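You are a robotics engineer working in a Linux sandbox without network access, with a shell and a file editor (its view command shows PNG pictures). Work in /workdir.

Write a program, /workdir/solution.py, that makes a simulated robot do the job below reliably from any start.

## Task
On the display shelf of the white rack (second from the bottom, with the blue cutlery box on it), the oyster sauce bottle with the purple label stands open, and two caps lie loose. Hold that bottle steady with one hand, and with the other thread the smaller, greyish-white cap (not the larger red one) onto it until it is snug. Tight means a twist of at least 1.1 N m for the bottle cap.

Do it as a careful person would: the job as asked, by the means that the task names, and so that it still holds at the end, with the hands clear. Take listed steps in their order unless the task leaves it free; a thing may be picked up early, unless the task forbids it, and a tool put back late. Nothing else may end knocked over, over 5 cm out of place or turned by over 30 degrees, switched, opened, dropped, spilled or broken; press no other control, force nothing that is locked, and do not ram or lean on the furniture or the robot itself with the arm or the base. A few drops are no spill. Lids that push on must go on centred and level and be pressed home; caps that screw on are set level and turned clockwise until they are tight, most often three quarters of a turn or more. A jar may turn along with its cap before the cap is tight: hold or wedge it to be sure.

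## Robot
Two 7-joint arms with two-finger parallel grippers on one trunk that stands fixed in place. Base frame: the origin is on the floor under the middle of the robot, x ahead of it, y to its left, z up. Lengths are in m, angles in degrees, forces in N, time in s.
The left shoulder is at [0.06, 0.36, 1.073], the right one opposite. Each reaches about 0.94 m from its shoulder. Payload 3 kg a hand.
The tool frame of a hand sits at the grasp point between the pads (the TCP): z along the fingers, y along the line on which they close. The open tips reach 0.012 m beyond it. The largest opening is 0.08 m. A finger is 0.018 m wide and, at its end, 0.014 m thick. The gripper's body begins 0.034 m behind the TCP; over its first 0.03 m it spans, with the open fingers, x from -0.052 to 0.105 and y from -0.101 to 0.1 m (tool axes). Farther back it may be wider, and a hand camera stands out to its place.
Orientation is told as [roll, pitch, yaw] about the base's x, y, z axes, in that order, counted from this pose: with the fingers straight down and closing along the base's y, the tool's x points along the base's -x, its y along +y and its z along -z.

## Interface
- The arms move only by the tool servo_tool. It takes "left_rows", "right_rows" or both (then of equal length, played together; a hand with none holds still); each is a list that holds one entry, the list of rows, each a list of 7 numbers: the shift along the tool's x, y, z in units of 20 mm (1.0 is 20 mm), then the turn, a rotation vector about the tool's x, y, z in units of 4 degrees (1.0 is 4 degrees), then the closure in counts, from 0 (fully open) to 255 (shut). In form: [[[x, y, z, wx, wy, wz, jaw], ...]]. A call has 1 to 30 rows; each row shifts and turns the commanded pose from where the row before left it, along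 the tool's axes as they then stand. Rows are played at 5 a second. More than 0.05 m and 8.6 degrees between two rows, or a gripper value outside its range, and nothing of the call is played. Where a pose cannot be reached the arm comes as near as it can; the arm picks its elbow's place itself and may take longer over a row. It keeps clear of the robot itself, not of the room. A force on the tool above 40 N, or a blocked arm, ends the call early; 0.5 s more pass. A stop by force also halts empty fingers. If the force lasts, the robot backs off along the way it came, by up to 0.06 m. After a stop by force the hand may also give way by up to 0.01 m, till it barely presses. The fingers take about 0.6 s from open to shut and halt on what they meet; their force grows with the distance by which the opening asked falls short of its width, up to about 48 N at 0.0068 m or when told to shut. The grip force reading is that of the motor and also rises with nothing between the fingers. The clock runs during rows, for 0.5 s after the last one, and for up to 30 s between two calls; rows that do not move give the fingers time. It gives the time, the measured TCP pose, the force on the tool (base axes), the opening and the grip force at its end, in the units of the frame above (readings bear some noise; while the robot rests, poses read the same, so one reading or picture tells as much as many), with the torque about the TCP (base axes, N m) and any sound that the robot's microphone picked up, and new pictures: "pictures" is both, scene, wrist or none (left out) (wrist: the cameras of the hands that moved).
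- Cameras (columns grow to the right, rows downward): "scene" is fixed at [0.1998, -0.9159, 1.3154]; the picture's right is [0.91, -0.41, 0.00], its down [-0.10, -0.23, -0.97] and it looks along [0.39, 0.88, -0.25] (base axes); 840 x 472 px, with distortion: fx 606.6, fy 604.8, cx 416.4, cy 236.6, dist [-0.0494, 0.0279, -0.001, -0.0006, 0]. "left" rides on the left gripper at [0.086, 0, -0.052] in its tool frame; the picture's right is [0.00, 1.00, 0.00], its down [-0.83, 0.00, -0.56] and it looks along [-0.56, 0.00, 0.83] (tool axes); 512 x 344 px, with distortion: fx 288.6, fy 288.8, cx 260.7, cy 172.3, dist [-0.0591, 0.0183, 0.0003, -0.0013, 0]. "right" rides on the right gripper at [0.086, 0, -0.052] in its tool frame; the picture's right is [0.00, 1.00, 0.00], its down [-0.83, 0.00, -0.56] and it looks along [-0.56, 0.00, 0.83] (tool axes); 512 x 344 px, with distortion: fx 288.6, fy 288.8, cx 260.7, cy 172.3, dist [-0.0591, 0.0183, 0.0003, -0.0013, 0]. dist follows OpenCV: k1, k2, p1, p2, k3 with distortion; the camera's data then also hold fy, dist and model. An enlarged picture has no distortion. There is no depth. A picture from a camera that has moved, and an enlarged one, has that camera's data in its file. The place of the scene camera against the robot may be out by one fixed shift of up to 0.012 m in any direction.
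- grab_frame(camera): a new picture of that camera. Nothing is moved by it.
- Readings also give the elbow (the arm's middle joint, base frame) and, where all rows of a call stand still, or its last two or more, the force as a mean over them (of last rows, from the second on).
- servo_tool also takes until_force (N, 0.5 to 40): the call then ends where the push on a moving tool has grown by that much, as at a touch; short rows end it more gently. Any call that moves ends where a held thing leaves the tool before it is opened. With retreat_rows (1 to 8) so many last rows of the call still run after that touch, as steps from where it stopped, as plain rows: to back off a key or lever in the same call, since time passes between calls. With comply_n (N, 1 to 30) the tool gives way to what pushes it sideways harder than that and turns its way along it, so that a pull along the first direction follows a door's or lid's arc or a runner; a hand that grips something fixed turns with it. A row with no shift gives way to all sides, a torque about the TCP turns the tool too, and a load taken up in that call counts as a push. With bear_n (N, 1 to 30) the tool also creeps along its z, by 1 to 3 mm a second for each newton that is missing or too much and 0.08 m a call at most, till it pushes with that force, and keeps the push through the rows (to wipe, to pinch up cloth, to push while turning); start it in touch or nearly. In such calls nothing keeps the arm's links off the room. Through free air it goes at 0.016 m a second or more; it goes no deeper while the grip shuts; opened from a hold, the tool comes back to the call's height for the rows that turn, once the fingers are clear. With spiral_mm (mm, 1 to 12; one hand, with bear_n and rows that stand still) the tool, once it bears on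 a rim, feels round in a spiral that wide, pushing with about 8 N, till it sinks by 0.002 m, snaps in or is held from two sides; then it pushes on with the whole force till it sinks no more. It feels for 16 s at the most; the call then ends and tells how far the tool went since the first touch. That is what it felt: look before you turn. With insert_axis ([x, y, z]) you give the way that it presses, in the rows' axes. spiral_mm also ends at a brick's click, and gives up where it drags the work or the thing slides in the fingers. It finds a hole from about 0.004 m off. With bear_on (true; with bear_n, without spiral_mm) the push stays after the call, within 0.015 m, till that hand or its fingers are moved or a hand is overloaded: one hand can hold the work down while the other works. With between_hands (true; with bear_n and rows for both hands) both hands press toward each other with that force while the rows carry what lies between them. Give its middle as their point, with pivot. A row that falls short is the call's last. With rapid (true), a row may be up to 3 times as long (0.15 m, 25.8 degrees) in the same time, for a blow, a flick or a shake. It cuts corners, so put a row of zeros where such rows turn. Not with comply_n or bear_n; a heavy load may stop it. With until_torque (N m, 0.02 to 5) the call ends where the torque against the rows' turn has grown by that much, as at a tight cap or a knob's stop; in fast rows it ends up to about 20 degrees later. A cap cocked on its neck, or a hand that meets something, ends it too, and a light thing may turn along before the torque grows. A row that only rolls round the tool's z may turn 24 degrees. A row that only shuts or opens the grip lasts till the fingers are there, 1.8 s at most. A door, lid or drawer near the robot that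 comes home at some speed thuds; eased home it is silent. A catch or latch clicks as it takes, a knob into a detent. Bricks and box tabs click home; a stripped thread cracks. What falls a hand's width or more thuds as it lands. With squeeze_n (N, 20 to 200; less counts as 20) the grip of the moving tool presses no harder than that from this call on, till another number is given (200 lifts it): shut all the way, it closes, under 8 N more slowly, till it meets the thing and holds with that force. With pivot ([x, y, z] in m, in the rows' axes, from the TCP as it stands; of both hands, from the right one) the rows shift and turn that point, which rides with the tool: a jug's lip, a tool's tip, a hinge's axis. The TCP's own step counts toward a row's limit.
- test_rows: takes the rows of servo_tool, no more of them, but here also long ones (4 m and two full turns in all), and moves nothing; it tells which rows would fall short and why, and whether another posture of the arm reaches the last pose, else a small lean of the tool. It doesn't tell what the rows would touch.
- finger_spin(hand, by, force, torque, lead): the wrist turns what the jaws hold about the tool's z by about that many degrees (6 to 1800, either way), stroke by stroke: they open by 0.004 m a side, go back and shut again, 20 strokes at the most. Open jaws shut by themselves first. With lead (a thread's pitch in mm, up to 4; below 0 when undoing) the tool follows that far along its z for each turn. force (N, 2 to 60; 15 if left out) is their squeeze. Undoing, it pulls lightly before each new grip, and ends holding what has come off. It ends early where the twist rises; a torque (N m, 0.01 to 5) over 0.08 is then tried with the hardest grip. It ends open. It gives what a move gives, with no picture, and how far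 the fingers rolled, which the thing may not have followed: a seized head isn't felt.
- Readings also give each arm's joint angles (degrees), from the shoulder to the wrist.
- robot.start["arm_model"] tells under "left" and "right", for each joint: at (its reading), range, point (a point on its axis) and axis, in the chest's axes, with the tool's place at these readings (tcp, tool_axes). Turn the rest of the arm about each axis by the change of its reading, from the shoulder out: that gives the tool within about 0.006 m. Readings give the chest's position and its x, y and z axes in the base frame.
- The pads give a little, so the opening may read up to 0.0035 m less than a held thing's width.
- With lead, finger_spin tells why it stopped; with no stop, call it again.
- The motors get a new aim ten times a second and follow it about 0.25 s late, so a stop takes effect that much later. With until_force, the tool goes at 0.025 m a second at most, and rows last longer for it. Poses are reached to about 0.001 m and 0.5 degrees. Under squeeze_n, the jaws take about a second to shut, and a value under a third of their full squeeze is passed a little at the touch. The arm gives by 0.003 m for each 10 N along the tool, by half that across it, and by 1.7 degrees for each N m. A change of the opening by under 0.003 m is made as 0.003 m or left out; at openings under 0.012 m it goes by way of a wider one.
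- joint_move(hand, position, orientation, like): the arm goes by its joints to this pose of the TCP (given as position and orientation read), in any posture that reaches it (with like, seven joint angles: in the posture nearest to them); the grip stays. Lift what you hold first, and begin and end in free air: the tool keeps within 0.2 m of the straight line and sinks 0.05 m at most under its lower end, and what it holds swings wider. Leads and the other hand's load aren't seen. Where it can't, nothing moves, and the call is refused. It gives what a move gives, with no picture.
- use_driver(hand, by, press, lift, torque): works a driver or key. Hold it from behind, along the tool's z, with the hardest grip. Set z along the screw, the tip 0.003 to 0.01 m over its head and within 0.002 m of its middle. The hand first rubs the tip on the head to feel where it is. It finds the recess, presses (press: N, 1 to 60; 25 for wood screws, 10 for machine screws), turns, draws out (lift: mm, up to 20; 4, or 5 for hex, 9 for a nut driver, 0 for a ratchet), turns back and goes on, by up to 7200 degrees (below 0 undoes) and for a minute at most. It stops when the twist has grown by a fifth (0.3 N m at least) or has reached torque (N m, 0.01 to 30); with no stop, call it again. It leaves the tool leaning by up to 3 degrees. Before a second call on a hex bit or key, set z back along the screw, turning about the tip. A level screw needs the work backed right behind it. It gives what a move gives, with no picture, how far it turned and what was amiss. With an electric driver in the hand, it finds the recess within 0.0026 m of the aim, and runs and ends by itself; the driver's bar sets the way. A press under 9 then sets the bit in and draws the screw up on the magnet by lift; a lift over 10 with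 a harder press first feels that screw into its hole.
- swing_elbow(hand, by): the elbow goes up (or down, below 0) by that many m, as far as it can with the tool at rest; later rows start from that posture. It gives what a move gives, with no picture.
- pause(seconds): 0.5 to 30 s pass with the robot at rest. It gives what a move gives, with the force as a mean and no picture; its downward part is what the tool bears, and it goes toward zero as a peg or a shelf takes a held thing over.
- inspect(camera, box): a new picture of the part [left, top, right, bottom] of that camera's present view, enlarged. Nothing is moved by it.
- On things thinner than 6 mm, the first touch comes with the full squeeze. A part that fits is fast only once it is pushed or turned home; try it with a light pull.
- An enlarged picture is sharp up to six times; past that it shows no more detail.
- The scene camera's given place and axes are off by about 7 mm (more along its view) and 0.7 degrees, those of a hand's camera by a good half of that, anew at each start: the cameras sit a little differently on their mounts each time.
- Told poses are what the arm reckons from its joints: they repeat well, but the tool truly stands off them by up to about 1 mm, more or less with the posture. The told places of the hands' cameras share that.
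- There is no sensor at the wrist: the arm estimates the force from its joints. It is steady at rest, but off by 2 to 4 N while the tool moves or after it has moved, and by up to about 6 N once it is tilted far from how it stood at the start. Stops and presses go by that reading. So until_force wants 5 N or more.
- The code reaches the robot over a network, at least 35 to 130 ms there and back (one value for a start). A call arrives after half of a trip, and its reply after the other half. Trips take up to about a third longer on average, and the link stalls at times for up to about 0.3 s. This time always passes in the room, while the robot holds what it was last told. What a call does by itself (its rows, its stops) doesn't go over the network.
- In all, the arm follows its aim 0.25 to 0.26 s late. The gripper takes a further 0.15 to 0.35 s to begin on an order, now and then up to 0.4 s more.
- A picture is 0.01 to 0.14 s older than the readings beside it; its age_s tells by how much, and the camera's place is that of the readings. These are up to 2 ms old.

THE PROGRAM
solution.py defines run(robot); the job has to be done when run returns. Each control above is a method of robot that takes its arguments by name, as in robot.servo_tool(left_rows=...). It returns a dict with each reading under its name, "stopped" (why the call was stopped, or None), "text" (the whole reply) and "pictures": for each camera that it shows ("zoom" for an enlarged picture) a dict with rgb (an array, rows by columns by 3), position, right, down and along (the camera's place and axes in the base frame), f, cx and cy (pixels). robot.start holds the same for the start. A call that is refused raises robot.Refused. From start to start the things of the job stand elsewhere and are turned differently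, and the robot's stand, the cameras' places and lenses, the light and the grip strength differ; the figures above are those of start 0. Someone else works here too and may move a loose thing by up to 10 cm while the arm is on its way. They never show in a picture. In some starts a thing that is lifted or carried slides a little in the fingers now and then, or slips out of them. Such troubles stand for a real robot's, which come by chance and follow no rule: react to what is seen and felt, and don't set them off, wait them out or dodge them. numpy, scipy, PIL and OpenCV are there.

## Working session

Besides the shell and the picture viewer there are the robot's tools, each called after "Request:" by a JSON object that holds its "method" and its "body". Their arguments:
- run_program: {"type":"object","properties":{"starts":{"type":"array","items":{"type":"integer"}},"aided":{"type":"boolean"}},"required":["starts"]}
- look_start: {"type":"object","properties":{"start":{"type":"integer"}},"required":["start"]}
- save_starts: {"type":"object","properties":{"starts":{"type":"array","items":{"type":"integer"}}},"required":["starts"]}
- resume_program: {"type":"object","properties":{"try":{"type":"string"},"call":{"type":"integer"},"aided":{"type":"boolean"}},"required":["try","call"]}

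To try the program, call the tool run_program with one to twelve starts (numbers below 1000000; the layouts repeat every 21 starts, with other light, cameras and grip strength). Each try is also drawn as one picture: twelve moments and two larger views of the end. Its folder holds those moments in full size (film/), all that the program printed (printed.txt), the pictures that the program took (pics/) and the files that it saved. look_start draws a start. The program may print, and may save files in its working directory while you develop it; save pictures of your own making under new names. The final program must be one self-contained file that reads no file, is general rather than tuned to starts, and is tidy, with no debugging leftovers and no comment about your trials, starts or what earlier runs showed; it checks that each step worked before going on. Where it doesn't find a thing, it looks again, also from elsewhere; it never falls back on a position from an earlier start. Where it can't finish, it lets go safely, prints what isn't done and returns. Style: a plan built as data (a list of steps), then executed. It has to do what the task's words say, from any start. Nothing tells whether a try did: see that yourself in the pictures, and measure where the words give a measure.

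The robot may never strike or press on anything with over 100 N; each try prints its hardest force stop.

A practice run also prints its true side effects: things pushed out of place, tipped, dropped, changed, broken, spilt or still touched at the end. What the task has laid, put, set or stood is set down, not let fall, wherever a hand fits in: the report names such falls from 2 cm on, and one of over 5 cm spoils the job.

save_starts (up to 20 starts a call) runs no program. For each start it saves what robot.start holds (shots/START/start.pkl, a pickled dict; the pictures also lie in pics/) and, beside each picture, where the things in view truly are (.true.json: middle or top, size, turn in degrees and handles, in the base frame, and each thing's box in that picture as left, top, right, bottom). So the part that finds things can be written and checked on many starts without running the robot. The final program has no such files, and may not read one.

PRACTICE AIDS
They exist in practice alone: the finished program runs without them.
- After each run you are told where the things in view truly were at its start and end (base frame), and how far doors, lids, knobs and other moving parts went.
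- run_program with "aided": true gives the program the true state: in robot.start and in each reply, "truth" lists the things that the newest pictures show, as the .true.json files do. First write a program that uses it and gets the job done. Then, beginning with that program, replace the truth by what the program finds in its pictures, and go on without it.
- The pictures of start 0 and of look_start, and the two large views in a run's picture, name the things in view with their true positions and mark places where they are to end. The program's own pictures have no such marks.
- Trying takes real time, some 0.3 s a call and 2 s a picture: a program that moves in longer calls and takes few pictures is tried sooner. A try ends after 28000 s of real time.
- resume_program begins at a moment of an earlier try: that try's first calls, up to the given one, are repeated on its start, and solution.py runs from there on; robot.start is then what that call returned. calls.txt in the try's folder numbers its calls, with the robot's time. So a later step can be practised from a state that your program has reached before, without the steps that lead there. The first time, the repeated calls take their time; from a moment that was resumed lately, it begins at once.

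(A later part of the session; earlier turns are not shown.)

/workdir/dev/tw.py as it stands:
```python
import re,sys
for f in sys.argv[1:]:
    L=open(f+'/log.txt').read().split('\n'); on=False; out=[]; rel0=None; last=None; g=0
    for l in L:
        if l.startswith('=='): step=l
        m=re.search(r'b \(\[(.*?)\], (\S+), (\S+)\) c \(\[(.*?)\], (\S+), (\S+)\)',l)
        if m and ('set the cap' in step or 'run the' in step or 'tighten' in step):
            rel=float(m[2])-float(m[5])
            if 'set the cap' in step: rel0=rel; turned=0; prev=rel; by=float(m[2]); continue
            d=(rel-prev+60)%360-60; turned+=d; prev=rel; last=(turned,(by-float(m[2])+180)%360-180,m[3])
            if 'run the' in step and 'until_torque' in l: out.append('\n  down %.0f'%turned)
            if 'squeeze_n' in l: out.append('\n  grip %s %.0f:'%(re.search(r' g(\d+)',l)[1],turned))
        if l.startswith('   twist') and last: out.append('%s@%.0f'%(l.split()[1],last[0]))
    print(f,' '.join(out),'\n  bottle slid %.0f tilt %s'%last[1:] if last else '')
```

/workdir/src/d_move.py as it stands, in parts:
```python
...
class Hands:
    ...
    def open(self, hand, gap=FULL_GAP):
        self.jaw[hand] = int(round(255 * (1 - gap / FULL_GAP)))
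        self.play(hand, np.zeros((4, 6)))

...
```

Request:
{"method": "run_program", "body": {"starts": [42,43,44,45,46,47], "aided": true}}

```text
start 42: the program ran to its end; ended at 314 s after 201 calls; force stops 0; side effects: none; picture: runs/020_start42/film.png
truly, at the start (base frame, m): oyster sauce bottle middle [0.799, 0.056, 0.89], turned 28.0 degrees; magnetic price tag middle [0.747, -0.34, 1.215], turned -90.0 degrees; magnetic price tag middle [0.747, -0.458, 1.215], turned -90.0 degrees; sugar jar middle [0.838, -0.341, 1.283], turned -88.0 degrees; oyster sauce bottle middle [0.833, -0.221, 1.326], turned -89.0 degrees; magnetic price tag middle [0.747, 0.25, 1.215], turned -90.0 degrees; magnetic price tag middle [0.747, 0.132, 1.215], turned -90.0 degrees; magnetic price tag middle [0.747, 0.014, 1.215], turned -90.0 degrees; jar lid middle [0.82, -0.25, 0.81], turned -90.0 degrees; jar lid middle [0.9, -0.376, 0.888], turned -92.0 degrees; jar lid middle [0.908, -0.449, 0.932], turned -104.0 degrees; rice vinegar bottle middle [0.834, 0.01, 1.357], turned -77.0 degrees; magnetic price tag middle [0.747, -0.232, 0.762], turned -90.0 degrees; light soy sauce bottle middle [0.835, 0.246, 1.357], turned -77.0 degrees; dark soy sauce bottle middle [0.838, 0.134, 1.357], turned -89.0 degrees; sugar jar middle [0.9, -0.376, 0.847], turned -92.0 degrees
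truly, at the end (base frame, m): oyster sauce bottle middle [0.787, 0.047, 0.89], turned -17.0 degrees; bottle cap middle [0.787, 0.047, 0.977], turned 60.0 degrees; magnetic price tag middle [0.747, 0.052, 0.772], turned -90.0 degrees; magnetic price tag middle [0.747, 0.132, 1.215], turned -90.0 degrees; magnetic price tag middle [0.747, 0.25, 1.215], turned -90.0 degrees; magnetic price tag middle [0.747, 0.014, 1.215], turned -90.0 degrees; magnetic price tag middle [0.747, -0.232, 0.762], turned -90.0 degrees; display cutlery box lid middle [0.936, 0.275, 0.868], turned to -0.0 degrees (shut 0.0, open 110.0); cutlery box middle [0.936, 0.276, 0.831], turned -86.0 degrees; jar lid middle [0.82, -0.25, 0.81], turned -90.0 degrees; dark soy sauce bottle middle [0.838, 0.134, 1.357], turned -89.0 degrees; magnetic price tag middle [0.747, -0.154, 1.215], turned -90.0 degrees; light soy sauce bottle middle [0.835, 0.246, 1.357], turned -77.0 degrees; rice vinegar bottle middle [0.834, 0.01, 1.357], turned -77.0 degrees
truly, parts that move: display cutlery box lid turns from 0 (shut) to 110 (open) degrees: -0 at the start, -0 to -0 on the way, -0 at the end
Could not tighten the cap: the twist reached only 1.08 N m
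Not done: tighten the cap

start 43: the program ran to its end; ended at 314 s after 202 calls; force stops 0; side effects: none; picture: runs/020_start43/film.png
truly, at the start (base frame, m): oyster sauce bottle middle [0.801, 0.036, 0.89], turned 138.0 degrees; magnetic price tag middle [0.547, -0.154, 1.215], turned -90.0 degrees; magnetic price tag middle [0.547, 0.25, 1.215], turned -90.0 degrees; magnetic price tag middle [0.547, 0.132, 1.215], turned -90.0 degrees; magnetic price tag middle [0.547, -0.34, 1.215], turned -90.0 degrees; magnetic price tag middle [0.547, 0.014, 1.215], turned -90.0 degrees; oyster sauce bottle middle [0.633, -0.221, 1.326], turned -89.0 degrees; oyster sauce bottle middle [0.636, -0.108, 1.326], turned -100.0 degrees; magnetic price tag middle [0.547, -0.458, 1.215], turned -90.0 degrees; light soy sauce bottle middle [0.635, 0.246, 1.357], turned -77.0 degrees; dark soy sauce bottle middle [0.638, 0.134, 1.357], turned -89.0 degrees; rice vinegar bottle middle [0.634, 0.01, 1.357], turned -77.0 degrees; jar lid middle [0.62, -0.25, 0.81], turned -90.0 degrees; magnetic price tag middle [0.547, 0.052, 0.772], turned -90.0 degrees; magnetic price tag middle [0.547, -0.576, 1.215], turned -90.0 degrees; display cutlery box lid middle [0.736, 0.275, 0.868], turned to -0.0 degrees (shut 0.0, open 110.0)
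truly, at the end (base frame, m): oyster sauce bottle middle [0.792, 0.028, 0.89], turned 127.0 degrees; magnetic price tag middle [0.547, 0.052, 0.772], turned -90.0 degrees; magnetic price tag middle [0.547, 0.014, 1.215], turned -90.0 degrees; magnetic price tag middle [0.547, 0.25, 1.215], turned -90.0 degrees; display cutlery box lid middle [0.736, 0.275, 0.868], turned to -0.0 degrees (shut 0.0, open 110.0); cutlery box middle [0.736, 0.276, 0.831], turned -86.0 degrees; magnetic price tag middle [0.547, -0.154, 1.215], turned -90.0 degrees; dark soy sauce bottle middle [0.638, 0.134, 1.357], turned -89.0 degrees; bottle cap middle [0.792, 0.028, 0.977], turned -86.0 degrees; rice vinegar bottle middle [0.634, 0.01, 1.357], turned -77.0 degrees; light soy sauce bottle middle [0.635, 0.246, 1.357], turned -77.0 degrees; oyster sauce bottle middle [0.636, -0.108, 1.326], turned -100.0 degrees
truly, parts that move: display cutlery box lid turns from 0 (shut) to 110 (open) degrees: -0 at the start, -0 to -0 on the way, -0 at the end; display carton flap turns from 0 (shut) to 170 (open) degrees: -0 at the start, -0 to -0 on the way, -0 at the end
The cap is tight and the bottle stands in its place.

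start 44: the program ran to its end; ended at 289 s after 189 calls; force stops 0; side effects: none; picture: runs/020_start44/film.png
truly, at the start (base frame, m): oyster sauce bottle middle [0.456, -0.51, 0.89], turned -31.0 degrees; magnetic price tag middle [0.384, -0.531, 1.215], turned -135.0 degrees; magnetic price tag middle [0.253, -0.663, 1.215], turned -135.0 degrees; magnetic price tag middle [0.503, -0.412, 1.215], turned -135.0 degrees; oyster sauce bottle middle [0.398, -0.639, 1.326], turned -134.0 degrees; oyster sauce bottle middle [0.48, -0.561, 1.326], turned -145.0 degrees; magnetic price tag middle [0.67, -0.245, 1.215], turned -135.0 degrees; sugar jar middle [0.316, -0.728, 1.283], turned -133.0 degrees; magnetic price tag middle [0.586, -0.329, 1.215], turned -135.0 degrees; rice vinegar bottle middle [0.562, -0.476, 1.357], turned -122.0 degrees; jar lid middle [0.316, -0.728, 1.324], turned -133.0 degrees; jar lid middle [0.368, -0.65, 0.81], turned -135.0 degrees; bottle cap middle [0.398, -0.639, 1.413], turned -134.0 degrees; magnetic price tag middle [0.329, -0.586, 0.762], turned -135.0 degrees; msg seasoning jar middle [0.23, -0.806, 1.307], turned -130.0 degrees; jar lid middle [0.335, -0.796, 0.888], turned -137.0 degrees
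truly, at the end (base frame, m): oyster sauce bottle middle [0.46, -0.505, 0.89], turned -41.0 degrees; bottle cap middle [0.46, -0.505, 0.977], turned 146.0 degrees; jar lid middle [0.368, -0.65, 0.81], turned -135.0 degrees; magnetic price tag middle [0.384, -0.531, 1.215], turned -135.0 degrees; magnetic price tag middle [0.329, -0.586, 0.762], turned -135.0 degrees; magnetic price tag middle [0.503, -0.412, 1.215], turned -135.0 degrees; magnetic price tag middle [0.253, -0.663, 1.215], turned -135.0 degrees; magnetic price tag middle [0.53, -0.385, 0.772], turned -135.0 degrees; jar lid middle [0.335, -0.796, 0.888], turned -137.0 degrees; light soy sauce bottle middle [0.53, -0.719, 0.831], turned 105.0 degrees; sugar jar middle [0.335, -0.796, 0.847], turned -137.0 degrees; oyster sauce bottle middle [0.48, -0.561, 1.326], turned -145.0 degrees; oyster sauce bottle middle [0.398, -0.639, 1.326], turned -134.0 degrees; jar lid middle [0.289, -0.853, 0.932], turned -149.0 degrees; sugar jar middle [0.316, -0.728, 1.283], turned -133.0 degrees; magnetic price tag middle [0.586, -0.329, 1.215], turned -135.0 degrees
truly, parts that move: display cutlery box lid turns from 0 (shut) to 110 (open) degrees: -0 at the start, -0 to -0 on the way, -0 at the end; display carton flap turns from 0 (shut) to 170 (open) degrees: -0 at the start, -0 to -0 on the way, -0 at the end
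Could not find the bottle and the cap: joint_move was refused: it found no way there; nothing moved
Could not find the bottle and the cap: joint_move was refused: it found no way there; nothing moved
The cap is tight and the bottle stands in its place.

start 45: the program ran to its end; ended at 304 s after 187 calls; force stops 0; side effects: none; picture: runs/020_start45/film.png
truly, at the start (base frame, m): oyster sauce bottle middle [0.896, -0.035, 0.89], turned 60.0 degrees; magnetic price tag middle [0.697, 0.1, 1.215], turned -90.0 degrees; magnetic price tag middle [0.697, -0.304, 1.215], turned -90.0 degrees; magnetic price tag middle [0.697, -0.018, 1.215], turned -90.0 degrees; magnetic price tag middle [0.697, -0.136, 1.215], turned -90.0 degrees; magnetic price tag middle [0.697, -0.49, 1.215], turned -90.0 degrees; light soy sauce bottle middle [0.785, 0.096, 1.357], turned -77.0 degrees; oyster sauce bottle middle [0.786, -0.258, 1.326], turned -100.0 degrees; oyster sauce bottle middle [0.783, -0.371, 1.326], turned -89.0 degrees; dark soy sauce bottle middle [0.788, -0.016, 1.357], turned -89.0 degrees; rice vinegar bottle middle [0.784, -0.14, 1.357], turned -77.0 degrees; sugar jar middle [0.788, -0.491, 1.283], turned -88.0 degrees; bottle cap middle [0.785, 0.096, 1.47], turned -77.0 degrees; magnetic price tag middle [0.697, -0.608, 1.215], turned -90.0 degrees; bottle cap middle [0.786, -0.258, 1.413], turned -100.0 degrees; light soy sauce bottle middle [0.896, 0.103, 1.357], turned -93.0 degrees
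truly, at the end (base frame, m): oyster sauce bottle middle [0.908, -0.036, 0.89], turned 58.0 degrees; magnetic price tag middle [0.697, -0.098, 0.772], turned -90.0 degrees; magnetic price tag middle [0.697, -0.136, 1.215], turned -90.0 degrees; magnetic price tag middle [0.697, -0.304, 1.215], turned -90.0 degrees; magnetic price tag middle [0.697, -0.382, 0.762], turned -90.0 degrees; jar lid middle [0.77, -0.4, 0.81], turned -90.0 degrees; magnetic price tag middle [0.697, -0.018, 1.215], turned -90.0 degrees; bottle cap middle [0.908, -0.036, 0.977], turned -52.0 degrees; light soy sauce bottle middle [0.933, -0.334, 0.831], turned 150.0 degrees; magnetic price tag middle [0.697, -0.49, 1.215], turned -90.0 degrees; oyster sauce bottle middle [0.786, -0.258, 1.326], turned -100.0 degrees; magnetic price tag middle [0.697, 0.1, 1.215], turned -90.0 degrees; jar lid middle [0.85, -0.526, 0.888], turned -92.0 degrees; bottle cap middle [0.989, -0.236, 0.831], turned 150.0 degrees; oyster sauce bottle middle [0.783, -0.371, 1.326], turned -89.0 degrees; rice vinegar bottle middle [0.784, -0.14, 1.357], turned -77.0 degrees
truly, parts that move: display cutlery box lid turns from 0 (shut) to 110 (open) degrees: -0 at the start, -0 to -0 on the way, -0 at the end
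The cap is tight and the bottle stands in its place.

start 46: the program ran to its end; ended at 912 s after 733 calls; force stops 0; side effects: none; picture: runs/020_start46/film.png
truly, at the start (base frame, m): oyster sauce bottle middle [0.696, -0.163, 0.89], turned -74.0 degrees; magnetic price tag middle [0.597, 0.132, 1.215], turned -90.0 degrees; magnetic price tag middle [0.597, 0.014, 1.215], turned -90.0 degrees; magnetic price tag middle [0.597, 0.25, 1.215], turned -90.0 degrees; magnetic price tag middle [0.597, -0.34, 1.215], turned -90.0 degrees; magnetic price tag middle [0.597, -0.154, 1.215], turned -90.0 degrees; dark soy sauce bottle middle [0.688, 0.135, 1.357], turned -89.0 degrees; magnetic price tag middle [0.597, -0.458, 1.215], turned -90.0 degrees; rice vinegar bottle middle [0.684, 0.01, 1.357], turned -77.0 degrees; light soy sauce bottle middle [0.685, 0.246, 1.357], turned -77.0 degrees; sugar jar middle [0.689, -0.341, 1.283], turned -88.0 degrees; oyster sauce bottle middle [0.683, -0.221, 1.326], turned -89.0 degrees; oyster sauce bottle middle [0.686, -0.108, 1.326], turned -100.0 degrees; jar lid middle [0.689, -0.341, 1.324], turned -88.0 degrees; dark soy sauce bottle middle [0.795, 0.129, 1.357], turned -92.0 degrees; msg seasoning jar middle [0.683, -0.458, 1.307], turned -85.0 degrees
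truly, at the end (base frame, m): oyster sauce bottle middle [0.695, -0.162, 0.89], turned -83.0 degrees; jar lid middle [0.67, -0.25, 0.81], turned -90.0 degrees; magnetic price tag middle [0.597, -0.232, 0.762], turned -90.0 degrees; magnetic price tag middle [0.597, -0.154, 1.215], turned -90.0 degrees; magnetic price tag middle [0.597, 0.052, 0.772], turned -90.0 degrees; light soy sauce bottle middle [0.833, -0.184, 0.831], turned 150.0 degrees; bottle cap middle [0.715, 0.03, 0.807], turned -82.0 degrees; jar lid middle [0.75, -0.376, 0.888], turned -92.0 degrees; magnetic price tag middle [0.597, 0.014, 1.215], turned -90.0 degrees; sugar jar middle [0.75, -0.376, 0.847], turned -92.0 degrees; magnetic price tag middle [0.597, -0.34, 1.215], turned -90.0 degrees; bottle cap middle [0.889, -0.086, 0.831], turned 150.0 degrees; oyster sauce bottle middle [0.686, -0.108, 1.326], turned -100.0 degrees; oyster sauce bottle middle [0.683, -0.221, 1.326], turned -89.0 degrees; msg seasoning jar middle [0.758, -0.449, 0.871], turned -104.0 degrees; magnetic price tag middle [0.597, 0.25, 1.215], turned -90.0 degrees
truly, parts that move: display cutlery box lid turns from 0 (shut) to 110 (open) degrees: -0 at the start, -0 to -0 on the way, -0 at the end
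Could not set the cap on the bottle: the cap does not go over the neck
Could not set the cap on the bottle: the cap does not go over the neck
Could not set the cap on the bottle: the cap does not go over the neck
Could not set the cap on the bottle: the cap does not go over the neck
Could not set the cap on the bottle: the cap does not go over the neck
Could not set the cap on the bottle: the cap does not go over the neck
Could not set the cap on the bottle: the cap does not go over the neck
Could not set the cap on the bottle: the cap does not go over the neck
Could not stand the bottle in its place: the bottle was not seen standing
Not done: set the cap on the bottle; run the cap down its thread; tighten the cap; stand the bottle in its place; take the hands clear

start 47: the program ran to its end; ended at 247 s after 146 calls; force stops 0; side effects: none; picture: runs/020_start47/film.png
truly, at the start (base frame, m): oyster sauce bottle middle [0.859, -0.056, 0.89], turned 44.0 degrees; magnetic price tag middle [0.647, 0.15, 1.215], turned -90.0 degrees; magnetic price tag middle [0.647, -0.254, 1.215], turned -90.0 degrees; light soy sauce bottle middle [0.735, 0.146, 1.357], turned -77.0 degrees; magnetic price tag middle [0.647, -0.44, 1.215], turned -90.0 degrees; oyster sauce bottle middle [0.733, -0.321, 1.326], turned -89.0 degrees; oyster sauce bottle middle [0.736, -0.208, 1.326], turned -100.0 degrees; sugar jar middle [0.739, -0.441, 1.283], turned -88.0 degrees; jar lid middle [0.739, -0.441, 1.324], turned -88.0 degrees; rice vinegar bottle middle [0.734, -0.09, 1.357], turned -77.0 degrees; oyster sauce bottle middle [0.845, -0.204, 1.326], turned -90.0 degrees; rice vinegar bottle middle [0.842, -0.089, 1.357], turned -87.0 degrees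; display cutlery box lid middle [0.836, 0.176, 0.868], turned to -0.0 degrees (shut 0.0, open 110.0)
truly, at the end (base frame, m): oyster sauce bottle middle [0.862, -0.059, 0.89], turned 50.0 degrees; magnetic price tag middle [0.647, -0.086, 1.215], turned -90.0 degrees; magnetic price tag middle [0.647, -0.048, 0.772], turned -90.0 degrees; magnetic price tag middle [0.647, -0.254, 1.215], turned -90.0 degrees; magnetic price tag middle [0.647, 0.032, 1.215], turned -90.0 degrees; bottle cap middle [0.862, -0.059, 0.978], turned -61.0 degrees; oyster sauce bottle middle [0.736, -0.208, 1.326], turned -100.0 degrees; magnetic price tag middle [0.647, -0.44, 1.215], turned -90.0 degrees; light soy sauce bottle middle [0.883, -0.284, 0.831], turned 150.0 degrees; magnetic price tag middle [0.647, 0.15, 1.215], turned -90.0 degrees; rice vinegar bottle middle [0.734, -0.09, 1.357], turned -77.0 degrees; oyster sauce bottle middle [0.733, -0.321, 1.326], turned -89.0 degrees; display cutlery box lid middle [0.836, 0.176, 0.868], turned to -0.0 degrees (shut 0.0, open 110.0); cutlery box middle [0.836, 0.176, 0.831], turned -85.0 degrees; bottle cap middle [0.939, -0.186, 0.831], turned 150.0 degrees; oyster sauce bottle middle [0.845, -0.204, 1.326], turned -90.0 degrees
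truly, parts that move: display cutlery box lid turns from 0 (shut) to 110 (open) degrees: -0 at the start, -0 to -0 on the way, -0 at the end
The cap is tight and the bottle stands in its place.
```

```bash
cd /workdir; python3 dev/tw.py runs/020_start4[23457]; cat > dev/lg.sh <<'E'
#!/bin/bash
# usage: lg.sh run from-pattern nlines
sed 's/ *\([][]\) */\1/g; s/  */ /g; s/stopped in row/ST/; s/ hand): the/)/' /workdir/runs/$1/log.txt | awk -v p="$2" -v n=${3:-40} '$0~p{on=1} on&&k<n{print; k++}' | cut -c1-${4:-215}
E
chmod +x dev/lg.sh; dev/lg.sh 020_start46 "pick up the cap" 52 | grep -v "grab_\|joint"
```

```text
runs/020_start42 
  down 278 
  grip 19 279: 
  down 370 
  grip 40 371: 0.42@372 0.45@376 0.68@379 0.67@381 0.72@382 0.81@383 0.88@387 1.08@388 0.67@388 0.24@387 0.54@387 1.02@388 1.01@388 
  grip 40 388: 0.67@388 0.58@387 0.50@387 0.81@388 0.99@388 0.84@388 0.84@388 0.69@388 0.54@388 0.55@388 0.78@388 0.90@388 0.93@388 
  grip 40 388: 0.64@388 0.75@388 0.67@387 0.50@388 0.52@388 0.95@388 1.03@388 0.86@388 0.69@388 0.46@387 0.65@387 0.89@388 0.96@388 
  grip 40 387: 0.66@388 0.85@388 0.69@388 0.65@387 0.54@387 0.91@388 0.84@387 0.44@388 0.64@387 0.57@387 0.95@387 0.97@388 0.71@388 
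  bottle slid 50 tilt 1
runs/020_start43 
  down 87 
  grip 45 87: 0.61@89 0.64@92 0.81@95 0.99@98 1.14@101 1.14@105 1.09@108 1.16@108 1.23@108 0.92@109 0.95@108 0.75@108 0.92@108 
  grip 44 108: 0.81@108 1.16@108 1.02@109 0.78@108 0.63@108 0.72@108 1.11@108 1.37@108 1.06@109 0.95@108 0.96@108 0.82@108 0.85@108 
  grip 44 108: 0.96@108 0.99@109 0.98@109 0.81@108 0.82@108 0.91@108 1.21@108 1.33@109 0.93@108 1.09@109 0.95@108 0.88@108 0.61@108 
  grip 44 108: 0.50@108 0.87@108 1.06@109 0.93@108 0.82@108 0.72@108 0.75@108 1.02@108 1.28@108 1.35@108 0.80@108 0.66@108 0.79@108 
  bottle slid 12 tilt 2
runs/020_start44 
  down 94 
  grip 49 94: 0.80@95 1.03@98 0.98@99 0.96@100 0.87@100 0.80@100 0.68@99 1.08@100 1.13@103 1.21@105 1.07@105 0.99@105 0.82@105 
  grip 49 104: 0.77@105 1.08@105 1.08@105 0.95@105 1.25@107 1.44@109 
  bottle slid 9 tilt 1
runs/020_start45 
  down 85 
  grip 46 85: 0.35@88 0.49@90 0.60@93 0.70@96 0.77@96 0.80@99 0.93@100 1.14@102 1.15@105 1.10@108 1.03@109 0.91@109 0.84@109 
  grip 46 108: 0.71@109 0.97@109 1.11@110 0.81@109 0.73@110 0.80@110 0.87@110 0.88@109 0.95@109 0.94@109 0.93@109 0.79@109 0.67@110 
  grip 46 108: 0.52@109 0.89@110 1.15@110 0.92@109 0.79@110 0.73@110 0.75@110 0.96@109 0.91@110 0.97@109 1.09@109 0.74@110 0.77@110 
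  grip 46 108: 0.68@109 0.94@110 1.39@110 1.11@109 0.97@110 0.78@110 0.82@110 1.06@109 0.99@109 0.89@110 1.07@109 0.78@109 0.81@110 
  bottle slid 5 tilt 3
runs/020_start47 
  down 99 
  grip 38 99: 1.06@100 1.29@103 1.05@102 1.05@103 0.87@103 1.15@102 1.48@104 
  bottle slid 3 tilt 1
== pick up the cap
 61 t109 servo r[0.7131 0.0333 0.8494]gap 0.0799/0.0519 g0 F[-1. -0.8 0.5]Tz -0.11/0.05 q7 -43 sc 0.93 b ([0.45, 0.098, 0.93], 9.0, 1) c ([0.72, 0.03, 0.807], -90.0, 0) 
 find_cap[0.7192 0.0339 0.8]
 63 t110 servo r[0.7192 0.0336 0.8441]gap 0.0799/0.0519 g0 F[-1.6 0.3 -0.2]Tz 0.00/0.06 q7 -42 sc 1.09 b ([0.449, 0.098, 0.93], 9.0, 1) c ([0.72, 0.03, 0.807], -90.0, 0) 
 64 t111 servo r[0.7185 0.0342 0.8147]gap 0.0799/0.0519 g0 F[-1.6 1.3 1.4]Tz 0.07/0.17 q7 -42 sc 0.72 b ([0.449, 0.098, 0.93], 9.0, 1) c ([0.72, 0.03, 0.807], -90.0, 0) 
 65 t113 servo r[0.7192 0.0347 0.815]gap 0.0799/0.0519 g0 F[-1.3 1.4 1.]Tz -0.03/0.07 q7 43 sc 0.71 b ([0.45, 0.098, 0.93], 9.0, 1) c ([0.72, 0.03, 0.807], -90.0, 0) 
 66 t116 servo r{'squeeze_n': 20}[0.7186 0.0342 0.8144]gap 0.0375/0.0519 g21 F[-1.5 1.6 0.5]Tz 0.21/0.11 q7 42 sc 0.72 b ([0.45, 0.098, 0.93], 9.0, 1) c ([0.721, 0.033, 0.807], -90.0, 0) 
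 67 t118 servo r[0.7187 0.0342 0.8144]gap 0.0595/0.0519 g0 F[-1.4 1.7 0.3]Tz 0.20/0.10 q7 42 sc 0.72 b ([0.45, 0.098, 0.93], 9.0, 1) c ([0.72, 0.027, 0.807], -89.0, 0) 
 68 t120 servo r[0.7187 0.0347 0.8143]gap 0.0595/0.0518 g0 F[-2.5 0.7 -0.6]Tz 0.20/0.09 q7 -42 sc 0.73 b ([0.45, 0.098, 0.93], 9.0, 1) c ([0.72, 0.027, 0.807], -89.0, 0) 
 69 t123 servo r{'squeeze_n': 20}[0.7189 0.034 0.8143]gap 0.0377/0.0518 g19 F[-2.5 0.6 -0.9]Tz 0.18/0.10 q7 -42 sc 0.71 b ([0.45, 0.098, 0.93], 9.0, 1) c ([0.716, 0.027, 0.807], -89.0, 0) 
 70 t128 servo r[0.4653 -0.1175 0.9293]gap 0.0377/0.0518 g19 F[-1.1 -0.3 0.5]Tz 0.11/0.00 q7 -40 sc 2.00 b ([0.45, 0.098, 0.93], 9.0, 1) c ([0.463, -0.124, 0.922], -89.0, 0) 
 cpu 0.5
== hold the bottle upright under the cap
 72 t131 servo r[0.4498 0.1004 1.083]gap 0.0377/0.0518 g20 F[-1.5 1.6 -0.7]Tz 0.06/0.02 q7 -35 sc 1.34 b ([0.45, 0.098, 0.93], 9.0, 1) c ([0.45, 0.093, 1.076], -70.0, 0) 
 73 t133 servo r[0.4495 0.0997 1.0825]gap 0.0374/0.0518 g18 F[-1.1 1.1 0.5]Tz -0.05/0.00 q7 93 sc 1.10 b ([0.45, 0.098, 0.93], 9.0, 1) c ([0.444, 0.104, 1.075], 164.0, 0) 
 75 t135 servo r[0.4486 0.1001 1.082]gap 0.0374/0.0518 g19 F[-1.5 1.8 0.8]Tz -0.02/-0.01 q7 1 sc 1.44 b ([0.45, 0.098, 0.93], 9.0, 1) c ([0.444, 0.094, 1.075], -103.0, 0) 
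 77 t137 servo r[0.4493 0.0998 1.0825]gap 0.0374/0.0518 g19 F[-1.5 1.4 0.6]Tz 0.18/0.05 q7 -90 sc 1.44 b ([0.45, 0.098, 0.93], 9.0, 1) c ([0.455, 0.096, 1.075], -10.0, 0) 
 79 t139 servo r[0.4495 0.1003 1.0828]gap 0.0374/0.0518 g19 F[-1.2 2. -0.7]Tz 0.22/0.05 q7 -182 sc 1.58 b ([0.45, 0.098, 0.93], 9.0, 1) c ([0.453, 0.106, 1.075], 85.0, 0) 
 find_held_bottle (array([0.4483, 0.0975, 1.0211]), array([-1. , -1.5]))
 cpu 0.5
== set the cap on the bottle
 81 t141 servo r[0.448 0.0972 1.0409]gap 0.0374/0.0518 g19 F[-1. 1.8 0.4]Tz 0.04/0.07 q7 -182 sc 1.90 b ([0.45, 0.098, 0.93], 9.0, 1) c ([0.451, 0.103, 1.034], 85.0, 1) 
 82 t143 servo r{'until_force': 6}[0.4482 0.0971 1.0333]gap 0.0374/0.0518 g19 F[-2.2 1.5 0.9]Tz -0.01/0.08 q7 -181 sc 1.93 b ([0.45, 0.098, 0.928], 9.0, 1) c ([0.452, 0.103, 1.026], 85.0, 1) ST 6 (right) force on th
 83 t144 servo r[0.4483 0.0968 1.0401]gap 0.0374/0.0518 g20 F[-2.3 1.7 0.]Tz 0.07/0.09 q7 -182 sc 1.92 b ([0.45, 0.098, 0.928], 9.0, 1) c ([0.451, 0.103, 1.033], 85.0, 2) 
 84 t145 servo r[0.448 0.0987 1.0386]gap 0.0374/0.0518 g19 F[-2.1 0.9 0.6]Tz 0.03/0.05 q7 -182 sc 1.87 b ([0.45, 0.098, 0.929], 9.0, 1) c ([0.451, 0.105, 1.031], 85.0, 2) 
 85 t147 servo r{'until_force': 6}[0.4488 0.0992 1.0312]gap 0.0374/0.0518 g19 F[-2. 1.3 0.]Tz 0.22/0.07 q7 -181 sc 1.85 b ([0.45, 0.099, 0.926], 9.0, 1) c ([0.452, 0.105, 1.024], 85.0, 1) ST 7 (right) force on the t
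 86 t148 servo r[0.4484 0.0982 1.0377]gap 0.0374/0.0518 g19 F[-1.4 1.7 -0.7]Tz 0.07/0.09 q7 -181 sc 1.86 b ([0.45, 0.099, 0.926], 9.0, 1) c ([0.452, 0.105, 1.031], 85.0, 1) 
 87 t148 servo r[0.4489 0.0973 1.0362]gap 0.0374/0.0518 g18 F[-1.3 0.8 -0.1]Tz 0.09/0.09 q7 -182 sc 1.92 b ([0.45, 0.099, 0.926], 9.0, 1) c ([0.452, 0.104, 1.029], 85.0, 1) 
 88 t150 servo r{'until_force': 6}[0.45 0.0983 1.03]gap 0.0374/0.0518 g19 F[-1.8 0.6 0.3]Tz 0.08/0.09 q7 -181 sc 1.90 b ([0.45, 0.099, 0.925], 9.0, 1) c ([0.453, 0.105, 1.023], 85.0, 1) ST 7 (right) force on the too
 89 t151 servo r[0.4495 0.0972 1.0356]gap 0.0374/0.0518 g19 F[-2. 0.3 -1.6]Tz -0.03/0.08 q7 -182 sc 1.91 b ([0.45, 0.099, 0.925], 9.0, 1) c ([0.453, 0.103, 1.028], 85.0, 1) 
 90 t152 servo r[0.4495 0.0972 1.0356]gap 0.0374/0.0518 g19 F[-1.9 0.1 -1.3]Tz -0.03/0.06 q7 -182 sc 1.91 b ([0.45, 0.099, 0.925], 9.0, 1) c ([0.453, 0.103, 1.028], 85.0, 1) 
 91 t154 servo r{'until_force': 6}[0.4494 0.0972 1.0282]gap 0.0374/0.0518 g18 F[-1.5 0.3 1.1]Tz 0.10/0.02 q7 -181 sc 1.92 b ([0.45, 0.1, 0.923], 9.0, 1) c ([0.453, 0.103, 1.021], 85.0, 1) ST 6 (right) force on the t
 92 t155 servo r[0.4488 0.0969 1.0342]gap 0.0374/0.0518 g19 F[-2.1 0.5 0.8]Tz 0.08/0.05 q7 -182 sc 1.90 b ([0.45, 0.1, 0.923], 9.0, 1) c ([0.452, 0.103, 1.027], 85.0, 1) 
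 93 t156 servo r[0.448 0.0964 1.0343]gap 0.0374/0.0518 g19 F[-1.8 0.8 0.9]Tz 0.07/0.03 q7 -182 sc 1.90 b ([0.45, 0.1, 0.923], 9.0, 1) c ([0.451, 0.103, 1.027], 85.0, 1) 
 94 t158 servo r{'until_force': 6}[0.4479 0.0964 1.0259]gap 0.0374/0.0518 g19 F[-1.1 1.1 0.]Tz 0.01/0.11 q7 -181 sc 1.93 b ([0.45, 0.1, 0.921], 9.0, 1) c ([0.451, 0.103, 1.019], 85.0, 1) ST 7 (right) force on the to
 95 t159 servo r[0.4476 0.0975 1.0321]gap 0.0374/0.0518 g19 F[-2. 1.7 -0.5]Tz -0.05/0.10 q7 -182 sc 1.87 b ([0.449, 0.1, 0.92], 9.0, 1) c ([0.451, 0.104, 1.025], 85.0, 1) 
 96 t159 servo r[0.4474 0.0982 1.0309]gap 0.0374/0.0518 g19 F[-1. 1. 0.6]Tz 0.04/0.09 q7 -182 sc 1.88 b ([0.449, 0.1, 0.921], 9.0, 1) c ([0.451, 0.105, 1.024], 85.0, 1) 
 97 t161 servo r{'until_force': 6}[0.4479 0.099 1.0231]gap 0.0374/0.0518 g18 F[-0.5 0.8 -0.4]Tz 0.06/0.11 q7 -181 sc 1.87 b ([0.45, 0.101, 0.919], 9.0, 1) c ([0.451, 0.105, 1.016], 85.0, 0) ST 7 (right) force on the
 98 t162 servo r[0.4469 0.0985 1.0292]gap 0.0374/0.0518 g19 F[-0.2 0.5 -1.2]Tz 0.06/-0.04 q7 -181 sc 1.84 b ([0.449, 0.101, 0.919], 9.0, 1) c ([0.45, 0.105, 1.022], 85.0, 0) 
 99 t163 servo r[0.4472 0.1007 1.0299]gap 0.0374/0.0518 g19 F[-0.9 1. -0.7]Tz -0.08/-0.02 q7 -181 sc 1.76 b ([0.449, 0.101, 0.919], 9.0, 1) c ([0.45, 0.107, 1.023], 85.0, 0) 
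100 t165 servo r{'until_force': 6}[0.4479 0.1013 1.0219]gap 0.0374/0.0518 g18 F[-0.9 1.1 0.9]Tz 0.21/-0.04 q7 -180 sc 1.78 b ([0.449, 0.101, 0.917], 9.0, 1) c ([0.451, 0.108, 1.015], 85.0, 0) ST 7 (right) force on t
101 t166 servo r[0.4465 0.1008 1.0282]gap 0.0374/0.0518 g19 F[-2.2 0.7 -0.5]Tz -0.09/-0.04 q7 -181 sc 1.79 b ([0.449, 0.101, 0.917], 9.0, 1) c ([0.45, 0.107, 1.021], 85.0, 1) 
```

```bash
cd /workdir; cat > dev/tw2.py <<'E'
import re,sys
L=open('/workdir/runs/'+sys.argv[1]+'/log.txt').read().split('\n'); step=''; n=0
for l in L:
    if l.startswith('=='): step=l
    if any(k in step for k in ('set the cap','run the','tighten','hold the bottle steady')):
        m=re.search(r'^ *(\d+) \S+ servo (.)(\S*.*?) \[(.*?)\] gap (\S+) g(\d+) F \[(.*?)\] Tz (\S+) q7 (\S+).* b \(\[(.*?)\], (\S+), (\S+)\) c \(\[(.*?)\], (\S+), (\S+)\)',l)
        if m and n<int(sys.argv[2]):
            n+=1; b=eval(m[10]); c=eval(m[13]); p=[float(x) for x in m[4].split()]
            print(m[1],m[2],m[3][2:7],'gap',m[5],'g',m[6],'F',' '.join(m[7].split()),'Tz',m[8],'q7',m[9],'by',m[11],m[12],'cy',m[14],'dz %.0f'%((c[2]-b[2])*1000),'c-tcp %.0f %.0f %.0f'%tuple((c[i]-p[i])*1000 for i in range(3)))
E
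python3 dev/tw2.py 020_start47 18; python3 dev/tw2.py 020_start42 50
```

```text
56 l  gap 0.0800/0.0315 g 0 F 1. 0.9 3.3 Tz -0.38/0.00 q7 -166 by 92.0 1 cy -90.0 dz -124 c-tcp 320 -173 -93
57 l squee gap 0.0510/0.0315 g 37 F 1.2 0.1 3.4 Tz -0.42/0.01 q7 -165 by 92.0 1 cy -90.0 dz -125 c-tcp 320 -173 -93
58 r  gap 0.0800/0.0510 g 0 F 1.3 -2.6 0.1 Tz -0.03/-0.37 q7 67 by 92.0 1 cy -90.0 dz -124 c-tcp 318 -168 -205
59 r  gap 0.0800/0.0510 g 0 F -1.5 -1.1 0.4 Tz -0.24/-0.40 q7 68 by 92.0 1 cy -90.0 dz -124 c-tcp 269 -80 -203
85 r  gap 0.0372/0.0506 g 18 F 0.7 1.5 -0.5 Tz 0.12/-0.29 q7 -179 by 95.0 1 cy 86.0 dz 100 c-tcp -1 -0 -10
86 r until gap 0.0372/0.0506 g 19 F 0.8 1.1 0.6 Tz 0.10/-0.41 q7 -179 by 95.0 0 cy 87.0 dz 89 c-tcp 0 -0 -10
87 r  gap 0.0372/0.0506 g 19 F 1.5 0.1 0.2 Tz -0.09/-0.36 q7 -180 by 95.0 0 cy 87.0 dz 100 c-tcp -0 -1 -10
88 r  gap 0.0372/0.0506 g 19 F 2.4 -1.4 0.2 Tz 0.00/-0.34 q7 -180 by 95.0 0 cy 87.0 dz 100 c-tcp -0 -0 -10
89 r until gap 0.0372/0.0506 g 19 F 1.4 -0.6 -0.6 Tz -0.17/-0.24 q7 -180 by 95.0 0 cy 87.0 dz 98 c-tcp -0 0 -10
90 r  gap 0.0372/0.0506 g 19 F 1.5 -0.4 -2.3 Tz -0.03/-0.32 q7 -179 by 95.0 0 cy 87.0 dz 100 c-tcp -0 -0 -10
91 r  gap 0.0372/0.0506 g 19 F 1.5 -0.1 -2.6 Tz 0.00/-0.33 q7 -179 by 95.0 0 cy 87.0 dz 100 c-tcp 0 -1 -10
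92 r until gap 0.0372/0.0506 g 18 F 0.8 -0.2 0.4 Tz 0.06/-0.39 q7 -179 by 95.0 0 cy 87.0 dz 98 c-tcp -1 -0 -10
93 r  gap 0.0372/0.0506 g 18 F 0.6 0.2 -1.1 Tz 0.00/-0.38 q7 -179 by 95.0 0 cy 87.0 dz 100 c-tcp 0 -1 -11
94 r  gap 0.0372/0.0506 g 18 F 0.9 0.2 0.1 Tz -0.04/-0.38 q7 -179 by 95.0 0 cy 87.0 dz 99 c-tcp -1 -1 -10
95 r until gap 0.0372/0.0506 g 18 F 2.1 0.1 0.8 Tz 0.18/-0.33 q7 -179 by 95.0 1 cy 87.0 dz 88 c-tcp -1 -0 -10
96 r bear_ gap 0.0374/0.0506 g 19 F 1.2 -0.6 -0.8 Tz -0.36/0.20 q7 -86 by 96.0 0 cy -11.0 dz 87 c-tcp -1 0 -11
97 r  gap 0.0504/0.0504 g 0 F 0. -2.1 -0.6 Tz 0.19/-0.40 q7 -86 by 95.0 2 cy -13.0 dz 87 c-tcp -1 2 -11
98 r  gap 0.0504/0.0504 g 0 F 2. 0.4 -0.3 Tz 0.07/-0.31 q7 -152 by 95.0 2 cy -13.0 dz 87 c-tcp -1 3 -11
43 r  gap 0.0801/0.0318 g 0 F 4. -1.4 0.4 Tz 0.45/0.07 q7 -165 by 5.0 0 cy -90.0 dz -121 c-tcp 321 33 -93
44 r squee gap 0.0525/0.0318 g 40 F 4.2 -1.5 0.4 Tz 0.57/0.18 q7 -165 by 5.0 1 cy -90.0 dz -121 c-tcp 321 33 -93
45 l  gap 0.0798/0.0522 g 0 F 2.6 -1.3 1.7 Tz 0.12/0.51 q7 17 by 5.0 1 cy -90.0 dz -121 c-tcp 321 27 -202
46 l  gap 0.0798/0.0522 g 0 F 2.3 -3.7 2.7 Tz 0.11/0.57 q7 23 by 5.0 1 cy -90.0 dz -121 c-tcp 361 -64 -204
93 l  gap 0.0375/0.0525 g 19 F -0.2 0.8 1.7 Tz 0.10/0.43 q7 93 by 5.0 1 cy 110.0 dz 102 c-tcp 0 0 -8
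94 l until gap 0.0375/0.0525 g 19 F -0.1 -0.3 2.4 Tz 0.25/0.54 q7 93 by 5.0 1 cy 110.0 dz 90 c-tcp 0 0 -8
95 l bear_ gap 0.0372/0.0525 g 20 F 0.7 0. 4.2 Tz 0.13/0.64 q7 -180 by 5.0 1 cy -168.0 dz 90 c-tcp -0 0 -8
96 l  gap 0.0504/0.0525 g 0 F 1.4 0. 0.5 Tz 0.00/0.74 q7 -180 by 5.0 1 cy -169.0 dz 88 c-tcp -0 -0 -7
97 l  gap 0.0504/0.0525 g 0 F 1.1 0.4 0.8 Tz 0.10/0.54 q7 91 by 5.0 1 cy -169.0 dz 88 c-tcp -0 0 -6
98 l  gap 0.0504/0.0525 g 0 F -0.4 -1. -0.1 Tz 0.07/0.53 q7 90 by 5.0 1 cy -169.0 dz 88 c-tcp -1 -0 -3
99 l squee gap 0.0378/0.0525 g 19 F -2.1 0.8 -1. Tz 0.09/0.68 q7 90 by 5.0 1 cy -169.0 dz 88 c-tcp -1 -0 -3
100 l bear_ gap 0.0375/0.0525 g 18 F 0.6 -1. 0.9 Tz -0.30/1.00 q7 1 by 5.0 1 cy 100.0 dz 87 c-tcp -2 1 -4
101 l  gap 0.0495/0.0525 g 0 F 2.4 -1.3 -1.3 Tz 0.02/0.66 q7 2 by 5.0 1 cy 99.0 dz 87 c-tcp -2 0 -4
102 l  gap 0.0495/0.0525 g 0 F -0.7 -0.1 1.3 Tz 0.06/0.66 q7 37 by 5.0 1 cy 99.0 dz 87 c-tcp -2 -0 -3
103 l  gap 0.0495/0.0525 g 0 F -1.1 0.1 -0.6 Tz 0.05/0.65 q7 36 by 5.0 1 cy 99.0 dz 87 c-tcp -2 2 -4
104 l squee gap 0.0372/0.0525 g 40 F -1.7 -0.2 0.2 Tz 0.07/0.59 q7 36 by 5.0 1 cy 99.0 dz 87 c-tcp -2 0 -4
105 l  gap 0.0372/0.0525 g 39 F 1.5 0.3 0.5 Tz 0.80/-0.04 q7 34 by 3.0 1 cy 96.0 dz 87 c-tcp -1 -0 -4
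106 l  gap 0.0372/0.0525 g 40 F 0.5 -1.2 -0.6 Tz 0.82/-0.07 q7 30 by 3.0 1 cy 92.0 dz 87 c-tcp -1 -0 -4
107 l  gap 0.0372/0.0525 g 40 F 0. -0.5 0.1 Tz 1.03/-0.32 q7 26 by 3.0 1 cy 89.0 dz 87 c-tcp -2 0 -4
108 l  gap 0.0372/0.0525 g 40 F -1. 0.3 0.2 Tz 1.04/-0.30 q7 23 by 1.0 1 cy 85.0 dz 87 c-tcp -1 0 -5
109 l  gap 0.0372/0.0525 g 40 F -2.7 -0.5 0.5 Tz 1.13/-0.31 q7 18 by 0.0 2 cy 83.0 dz 87 c-tcp -1 0 -4
110 l  gap 0.0372/0.0525 g 40 F 0.3 0.1 -0.2 Tz 1.21/-0.40 q7 15 by -1.0 2 cy 81.0 dz 87 c-tcp -3 0 -4
111 l  gap 0.0372/0.0525 g 40 F -1.2 -1.4 2. Tz 1.30/-0.46 q7 11 by -1.0 2 cy 77.0 dz 87 c-tcp -2 0 -4
112 l  gap 0.0372/0.0525 g 40 F 0.1 1.2 -0.3 Tz 1.47/-0.70 q7 7 by -1.0 2 cy 76.0 dz 87 c-tcp -1 0 -4
113 l  gap 0.0372/0.0522 g 40 F 2. 1.8 0.1 Tz 0.97/-0.36 q7 3 by -6.0 1 cy 71.0 dz 87 c-tcp -2 1 -4
114 l  gap 0.0372/0.0516 g 40 F 0. 0.6 2.4 Tz 0.65/0.17 q7 -1 by -11.0 2 cy 67.0 dz 87 c-tcp -2 0 -5
115 l  gap 0.0372/0.0513 g 40 F 0.1 -0.3 1.2 Tz 1.04/-0.03 q7 -4 by -14.0 2 cy 64.0 dz 87 c-tcp -1 0 -4
116 l  gap 0.0372/0.0516 g 39 F 2.3 3.1 2.2 Tz 1.33/-0.71 q7 -8 by -17.0 2 cy 60.0 dz 87 c-tcp -2 0 -5
117 l  gap 0.0372/0.0516 g 40 F 3.2 2.9 1.8 Tz 1.44/-0.58 q7 -12 by -18.0 2 cy 59.0 dz 87 c-tcp -1 0 -5
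118 l  gap 0.0501/0.0516 g 0 F 1. 0.4 0.5 Tz 0.06/0.61 q7 -14 by -16.0 3 cy 62.0 dz 87 c-tcp 1 5 -3
119 l  gap 0.0501/0.0516 g 0 F 2.2 -0.5 1.5 Tz 0.29/0.60 q7 31 by -16.0 3 cy 62.0 dz 87 c-tcp 0 5 -2
120 l  gap 0.0501/0.0516 g 0 F -0.5 0.3 0.2 Tz 0.26/0.64 q7 31 by -16.0 3 cy 62.0 dz 87 c-tcp 1 5 -3
121 l squee gap 0.0375/0.0516 g 40 F -0.3 -0.4 -1.3 Tz 0.37/0.58 q7 31 by -15.0 1 cy 62.0 dz 87 c-tcp 1 0 -3
122 l  gap 0.0375/0.0516 g 40 F -0.1 2. 0. Tz 1.05/-0.29 q7 29 by -17.0 1 cy 60.0 dz 87 c-tcp 1 -0 -3
123 l  gap 0.0375/0.0516 g 40 F 0.4 0. 0.4 Tz 0.93/-0.23 q7 25 by -17.0 1 cy 61.0 dz 87 c-tcp 0 -1 -3
124 l  gap 0.0372/0.0516 g 38 F -1.2 2.1 -0.3 Tz 0.88/-0.12 q7 20 by -17.0 1 cy 61.0 dz 87 c-tcp 0 -1 -3
125 l  gap 0.0372/0.0516 g 38 F -1.2 0.8 -0.7 Tz 1.29/-0.33 q7 18 by -17.0 1 cy 60.0 dz 87 c-tcp 0 -1 -3
126 l  gap 0.0372/0.0516 g 39 F 1.4 2.6 0.1 Tz 1.31/-0.68 q7 14 by -18.0 1 cy 59.0 dz 87 c-tcp 1 -1 -3
127 l  gap 0.0375/0.0519 g 39 F -1. 2.2 0.5 Tz 1.27/-0.41 q7 10 by -20.0 1 cy 57.0 dz 87 c-tcp 2 -1 -3
128 l  gap 0.0375/0.0519 g 40 F 1.4 2.7 1.4 Tz 1.33/-0.34 q7 6 by -21.0 0 cy 56.0 dz 87 c-tcp 2 -1 -2
129 l  gap 0.0375/0.0519 g 40 F -0.6 3.6 -0.8 Tz 1.07/-0.30 q7 2 by -20.0 0 cy 57.0 dz 87 c-tcp 1 -2 -3
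130 l  gap 0.0375/0.0519 g 39 F -0.3 5. 0.2 Tz 0.93/-0.16 q7 -3 by -20.0 0 cy 57.0 dz 87 c-tcp 1 -1 -4
131 l  gap 0.0372/0.0519 g 38 F -0.7 4.1 1.4 Tz 0.89/-0.20 q7 -7 by -20.0 0 cy 57.0 dz 87 c-tcp 1 -2 -3
132 l  gap 0.0372/0.0519 g 39 F 0.8 1.9 0.8 Tz 1.13/-0.43 q7 -10 by -21.0 0 cy 56.0 dz 87 c-tcp 0 -1 -3
133 l  gap 0.0372/0.0522 g 38 F 3.3 5.8 1.8 Tz 1.20/-0.61 q7 -14 by -24.0 0 cy 53.0 dz 87 c-tcp 0 -2 -4
134 l  gap 0.0375/0.0522 g 39 F -0.7 4. 0.4 Tz 1.16/-0.70 q7 -18 by -24.0 1 cy 53.0 dz 87 c-tcp -0 -0 -3
135 l  gap 0.0504/0.0522 g 0 F 0. 2.2 0.3 Tz 0.10/0.30 q7 -20 by -22.0 1 cy 56.0 dz 87 c-tcp 1 4 -2
136 l  gap 0.0504/0.0522 g 0 F 0.7 -0.2 -1.4 Tz 0.10/0.47 q7 32 by -22.0 1 cy 56.0 dz 87 c-tcp 1 4 -2
137 l  gap 0.0504/0.0522 g 0 F -0.1 0.8 0.1 Tz 0.10/0.47 q7 31 by -22.0 1 cy 56.0 dz 87 c-tcp -0 3 -3
138 l squee gap 0.0375/0.0522 g 40 F -1.1 3.8 1.2 Tz 0.14/0.61 q7 32 by -21.0 0 cy 56.0 dz 87 c-tcp -0 0 -3
```

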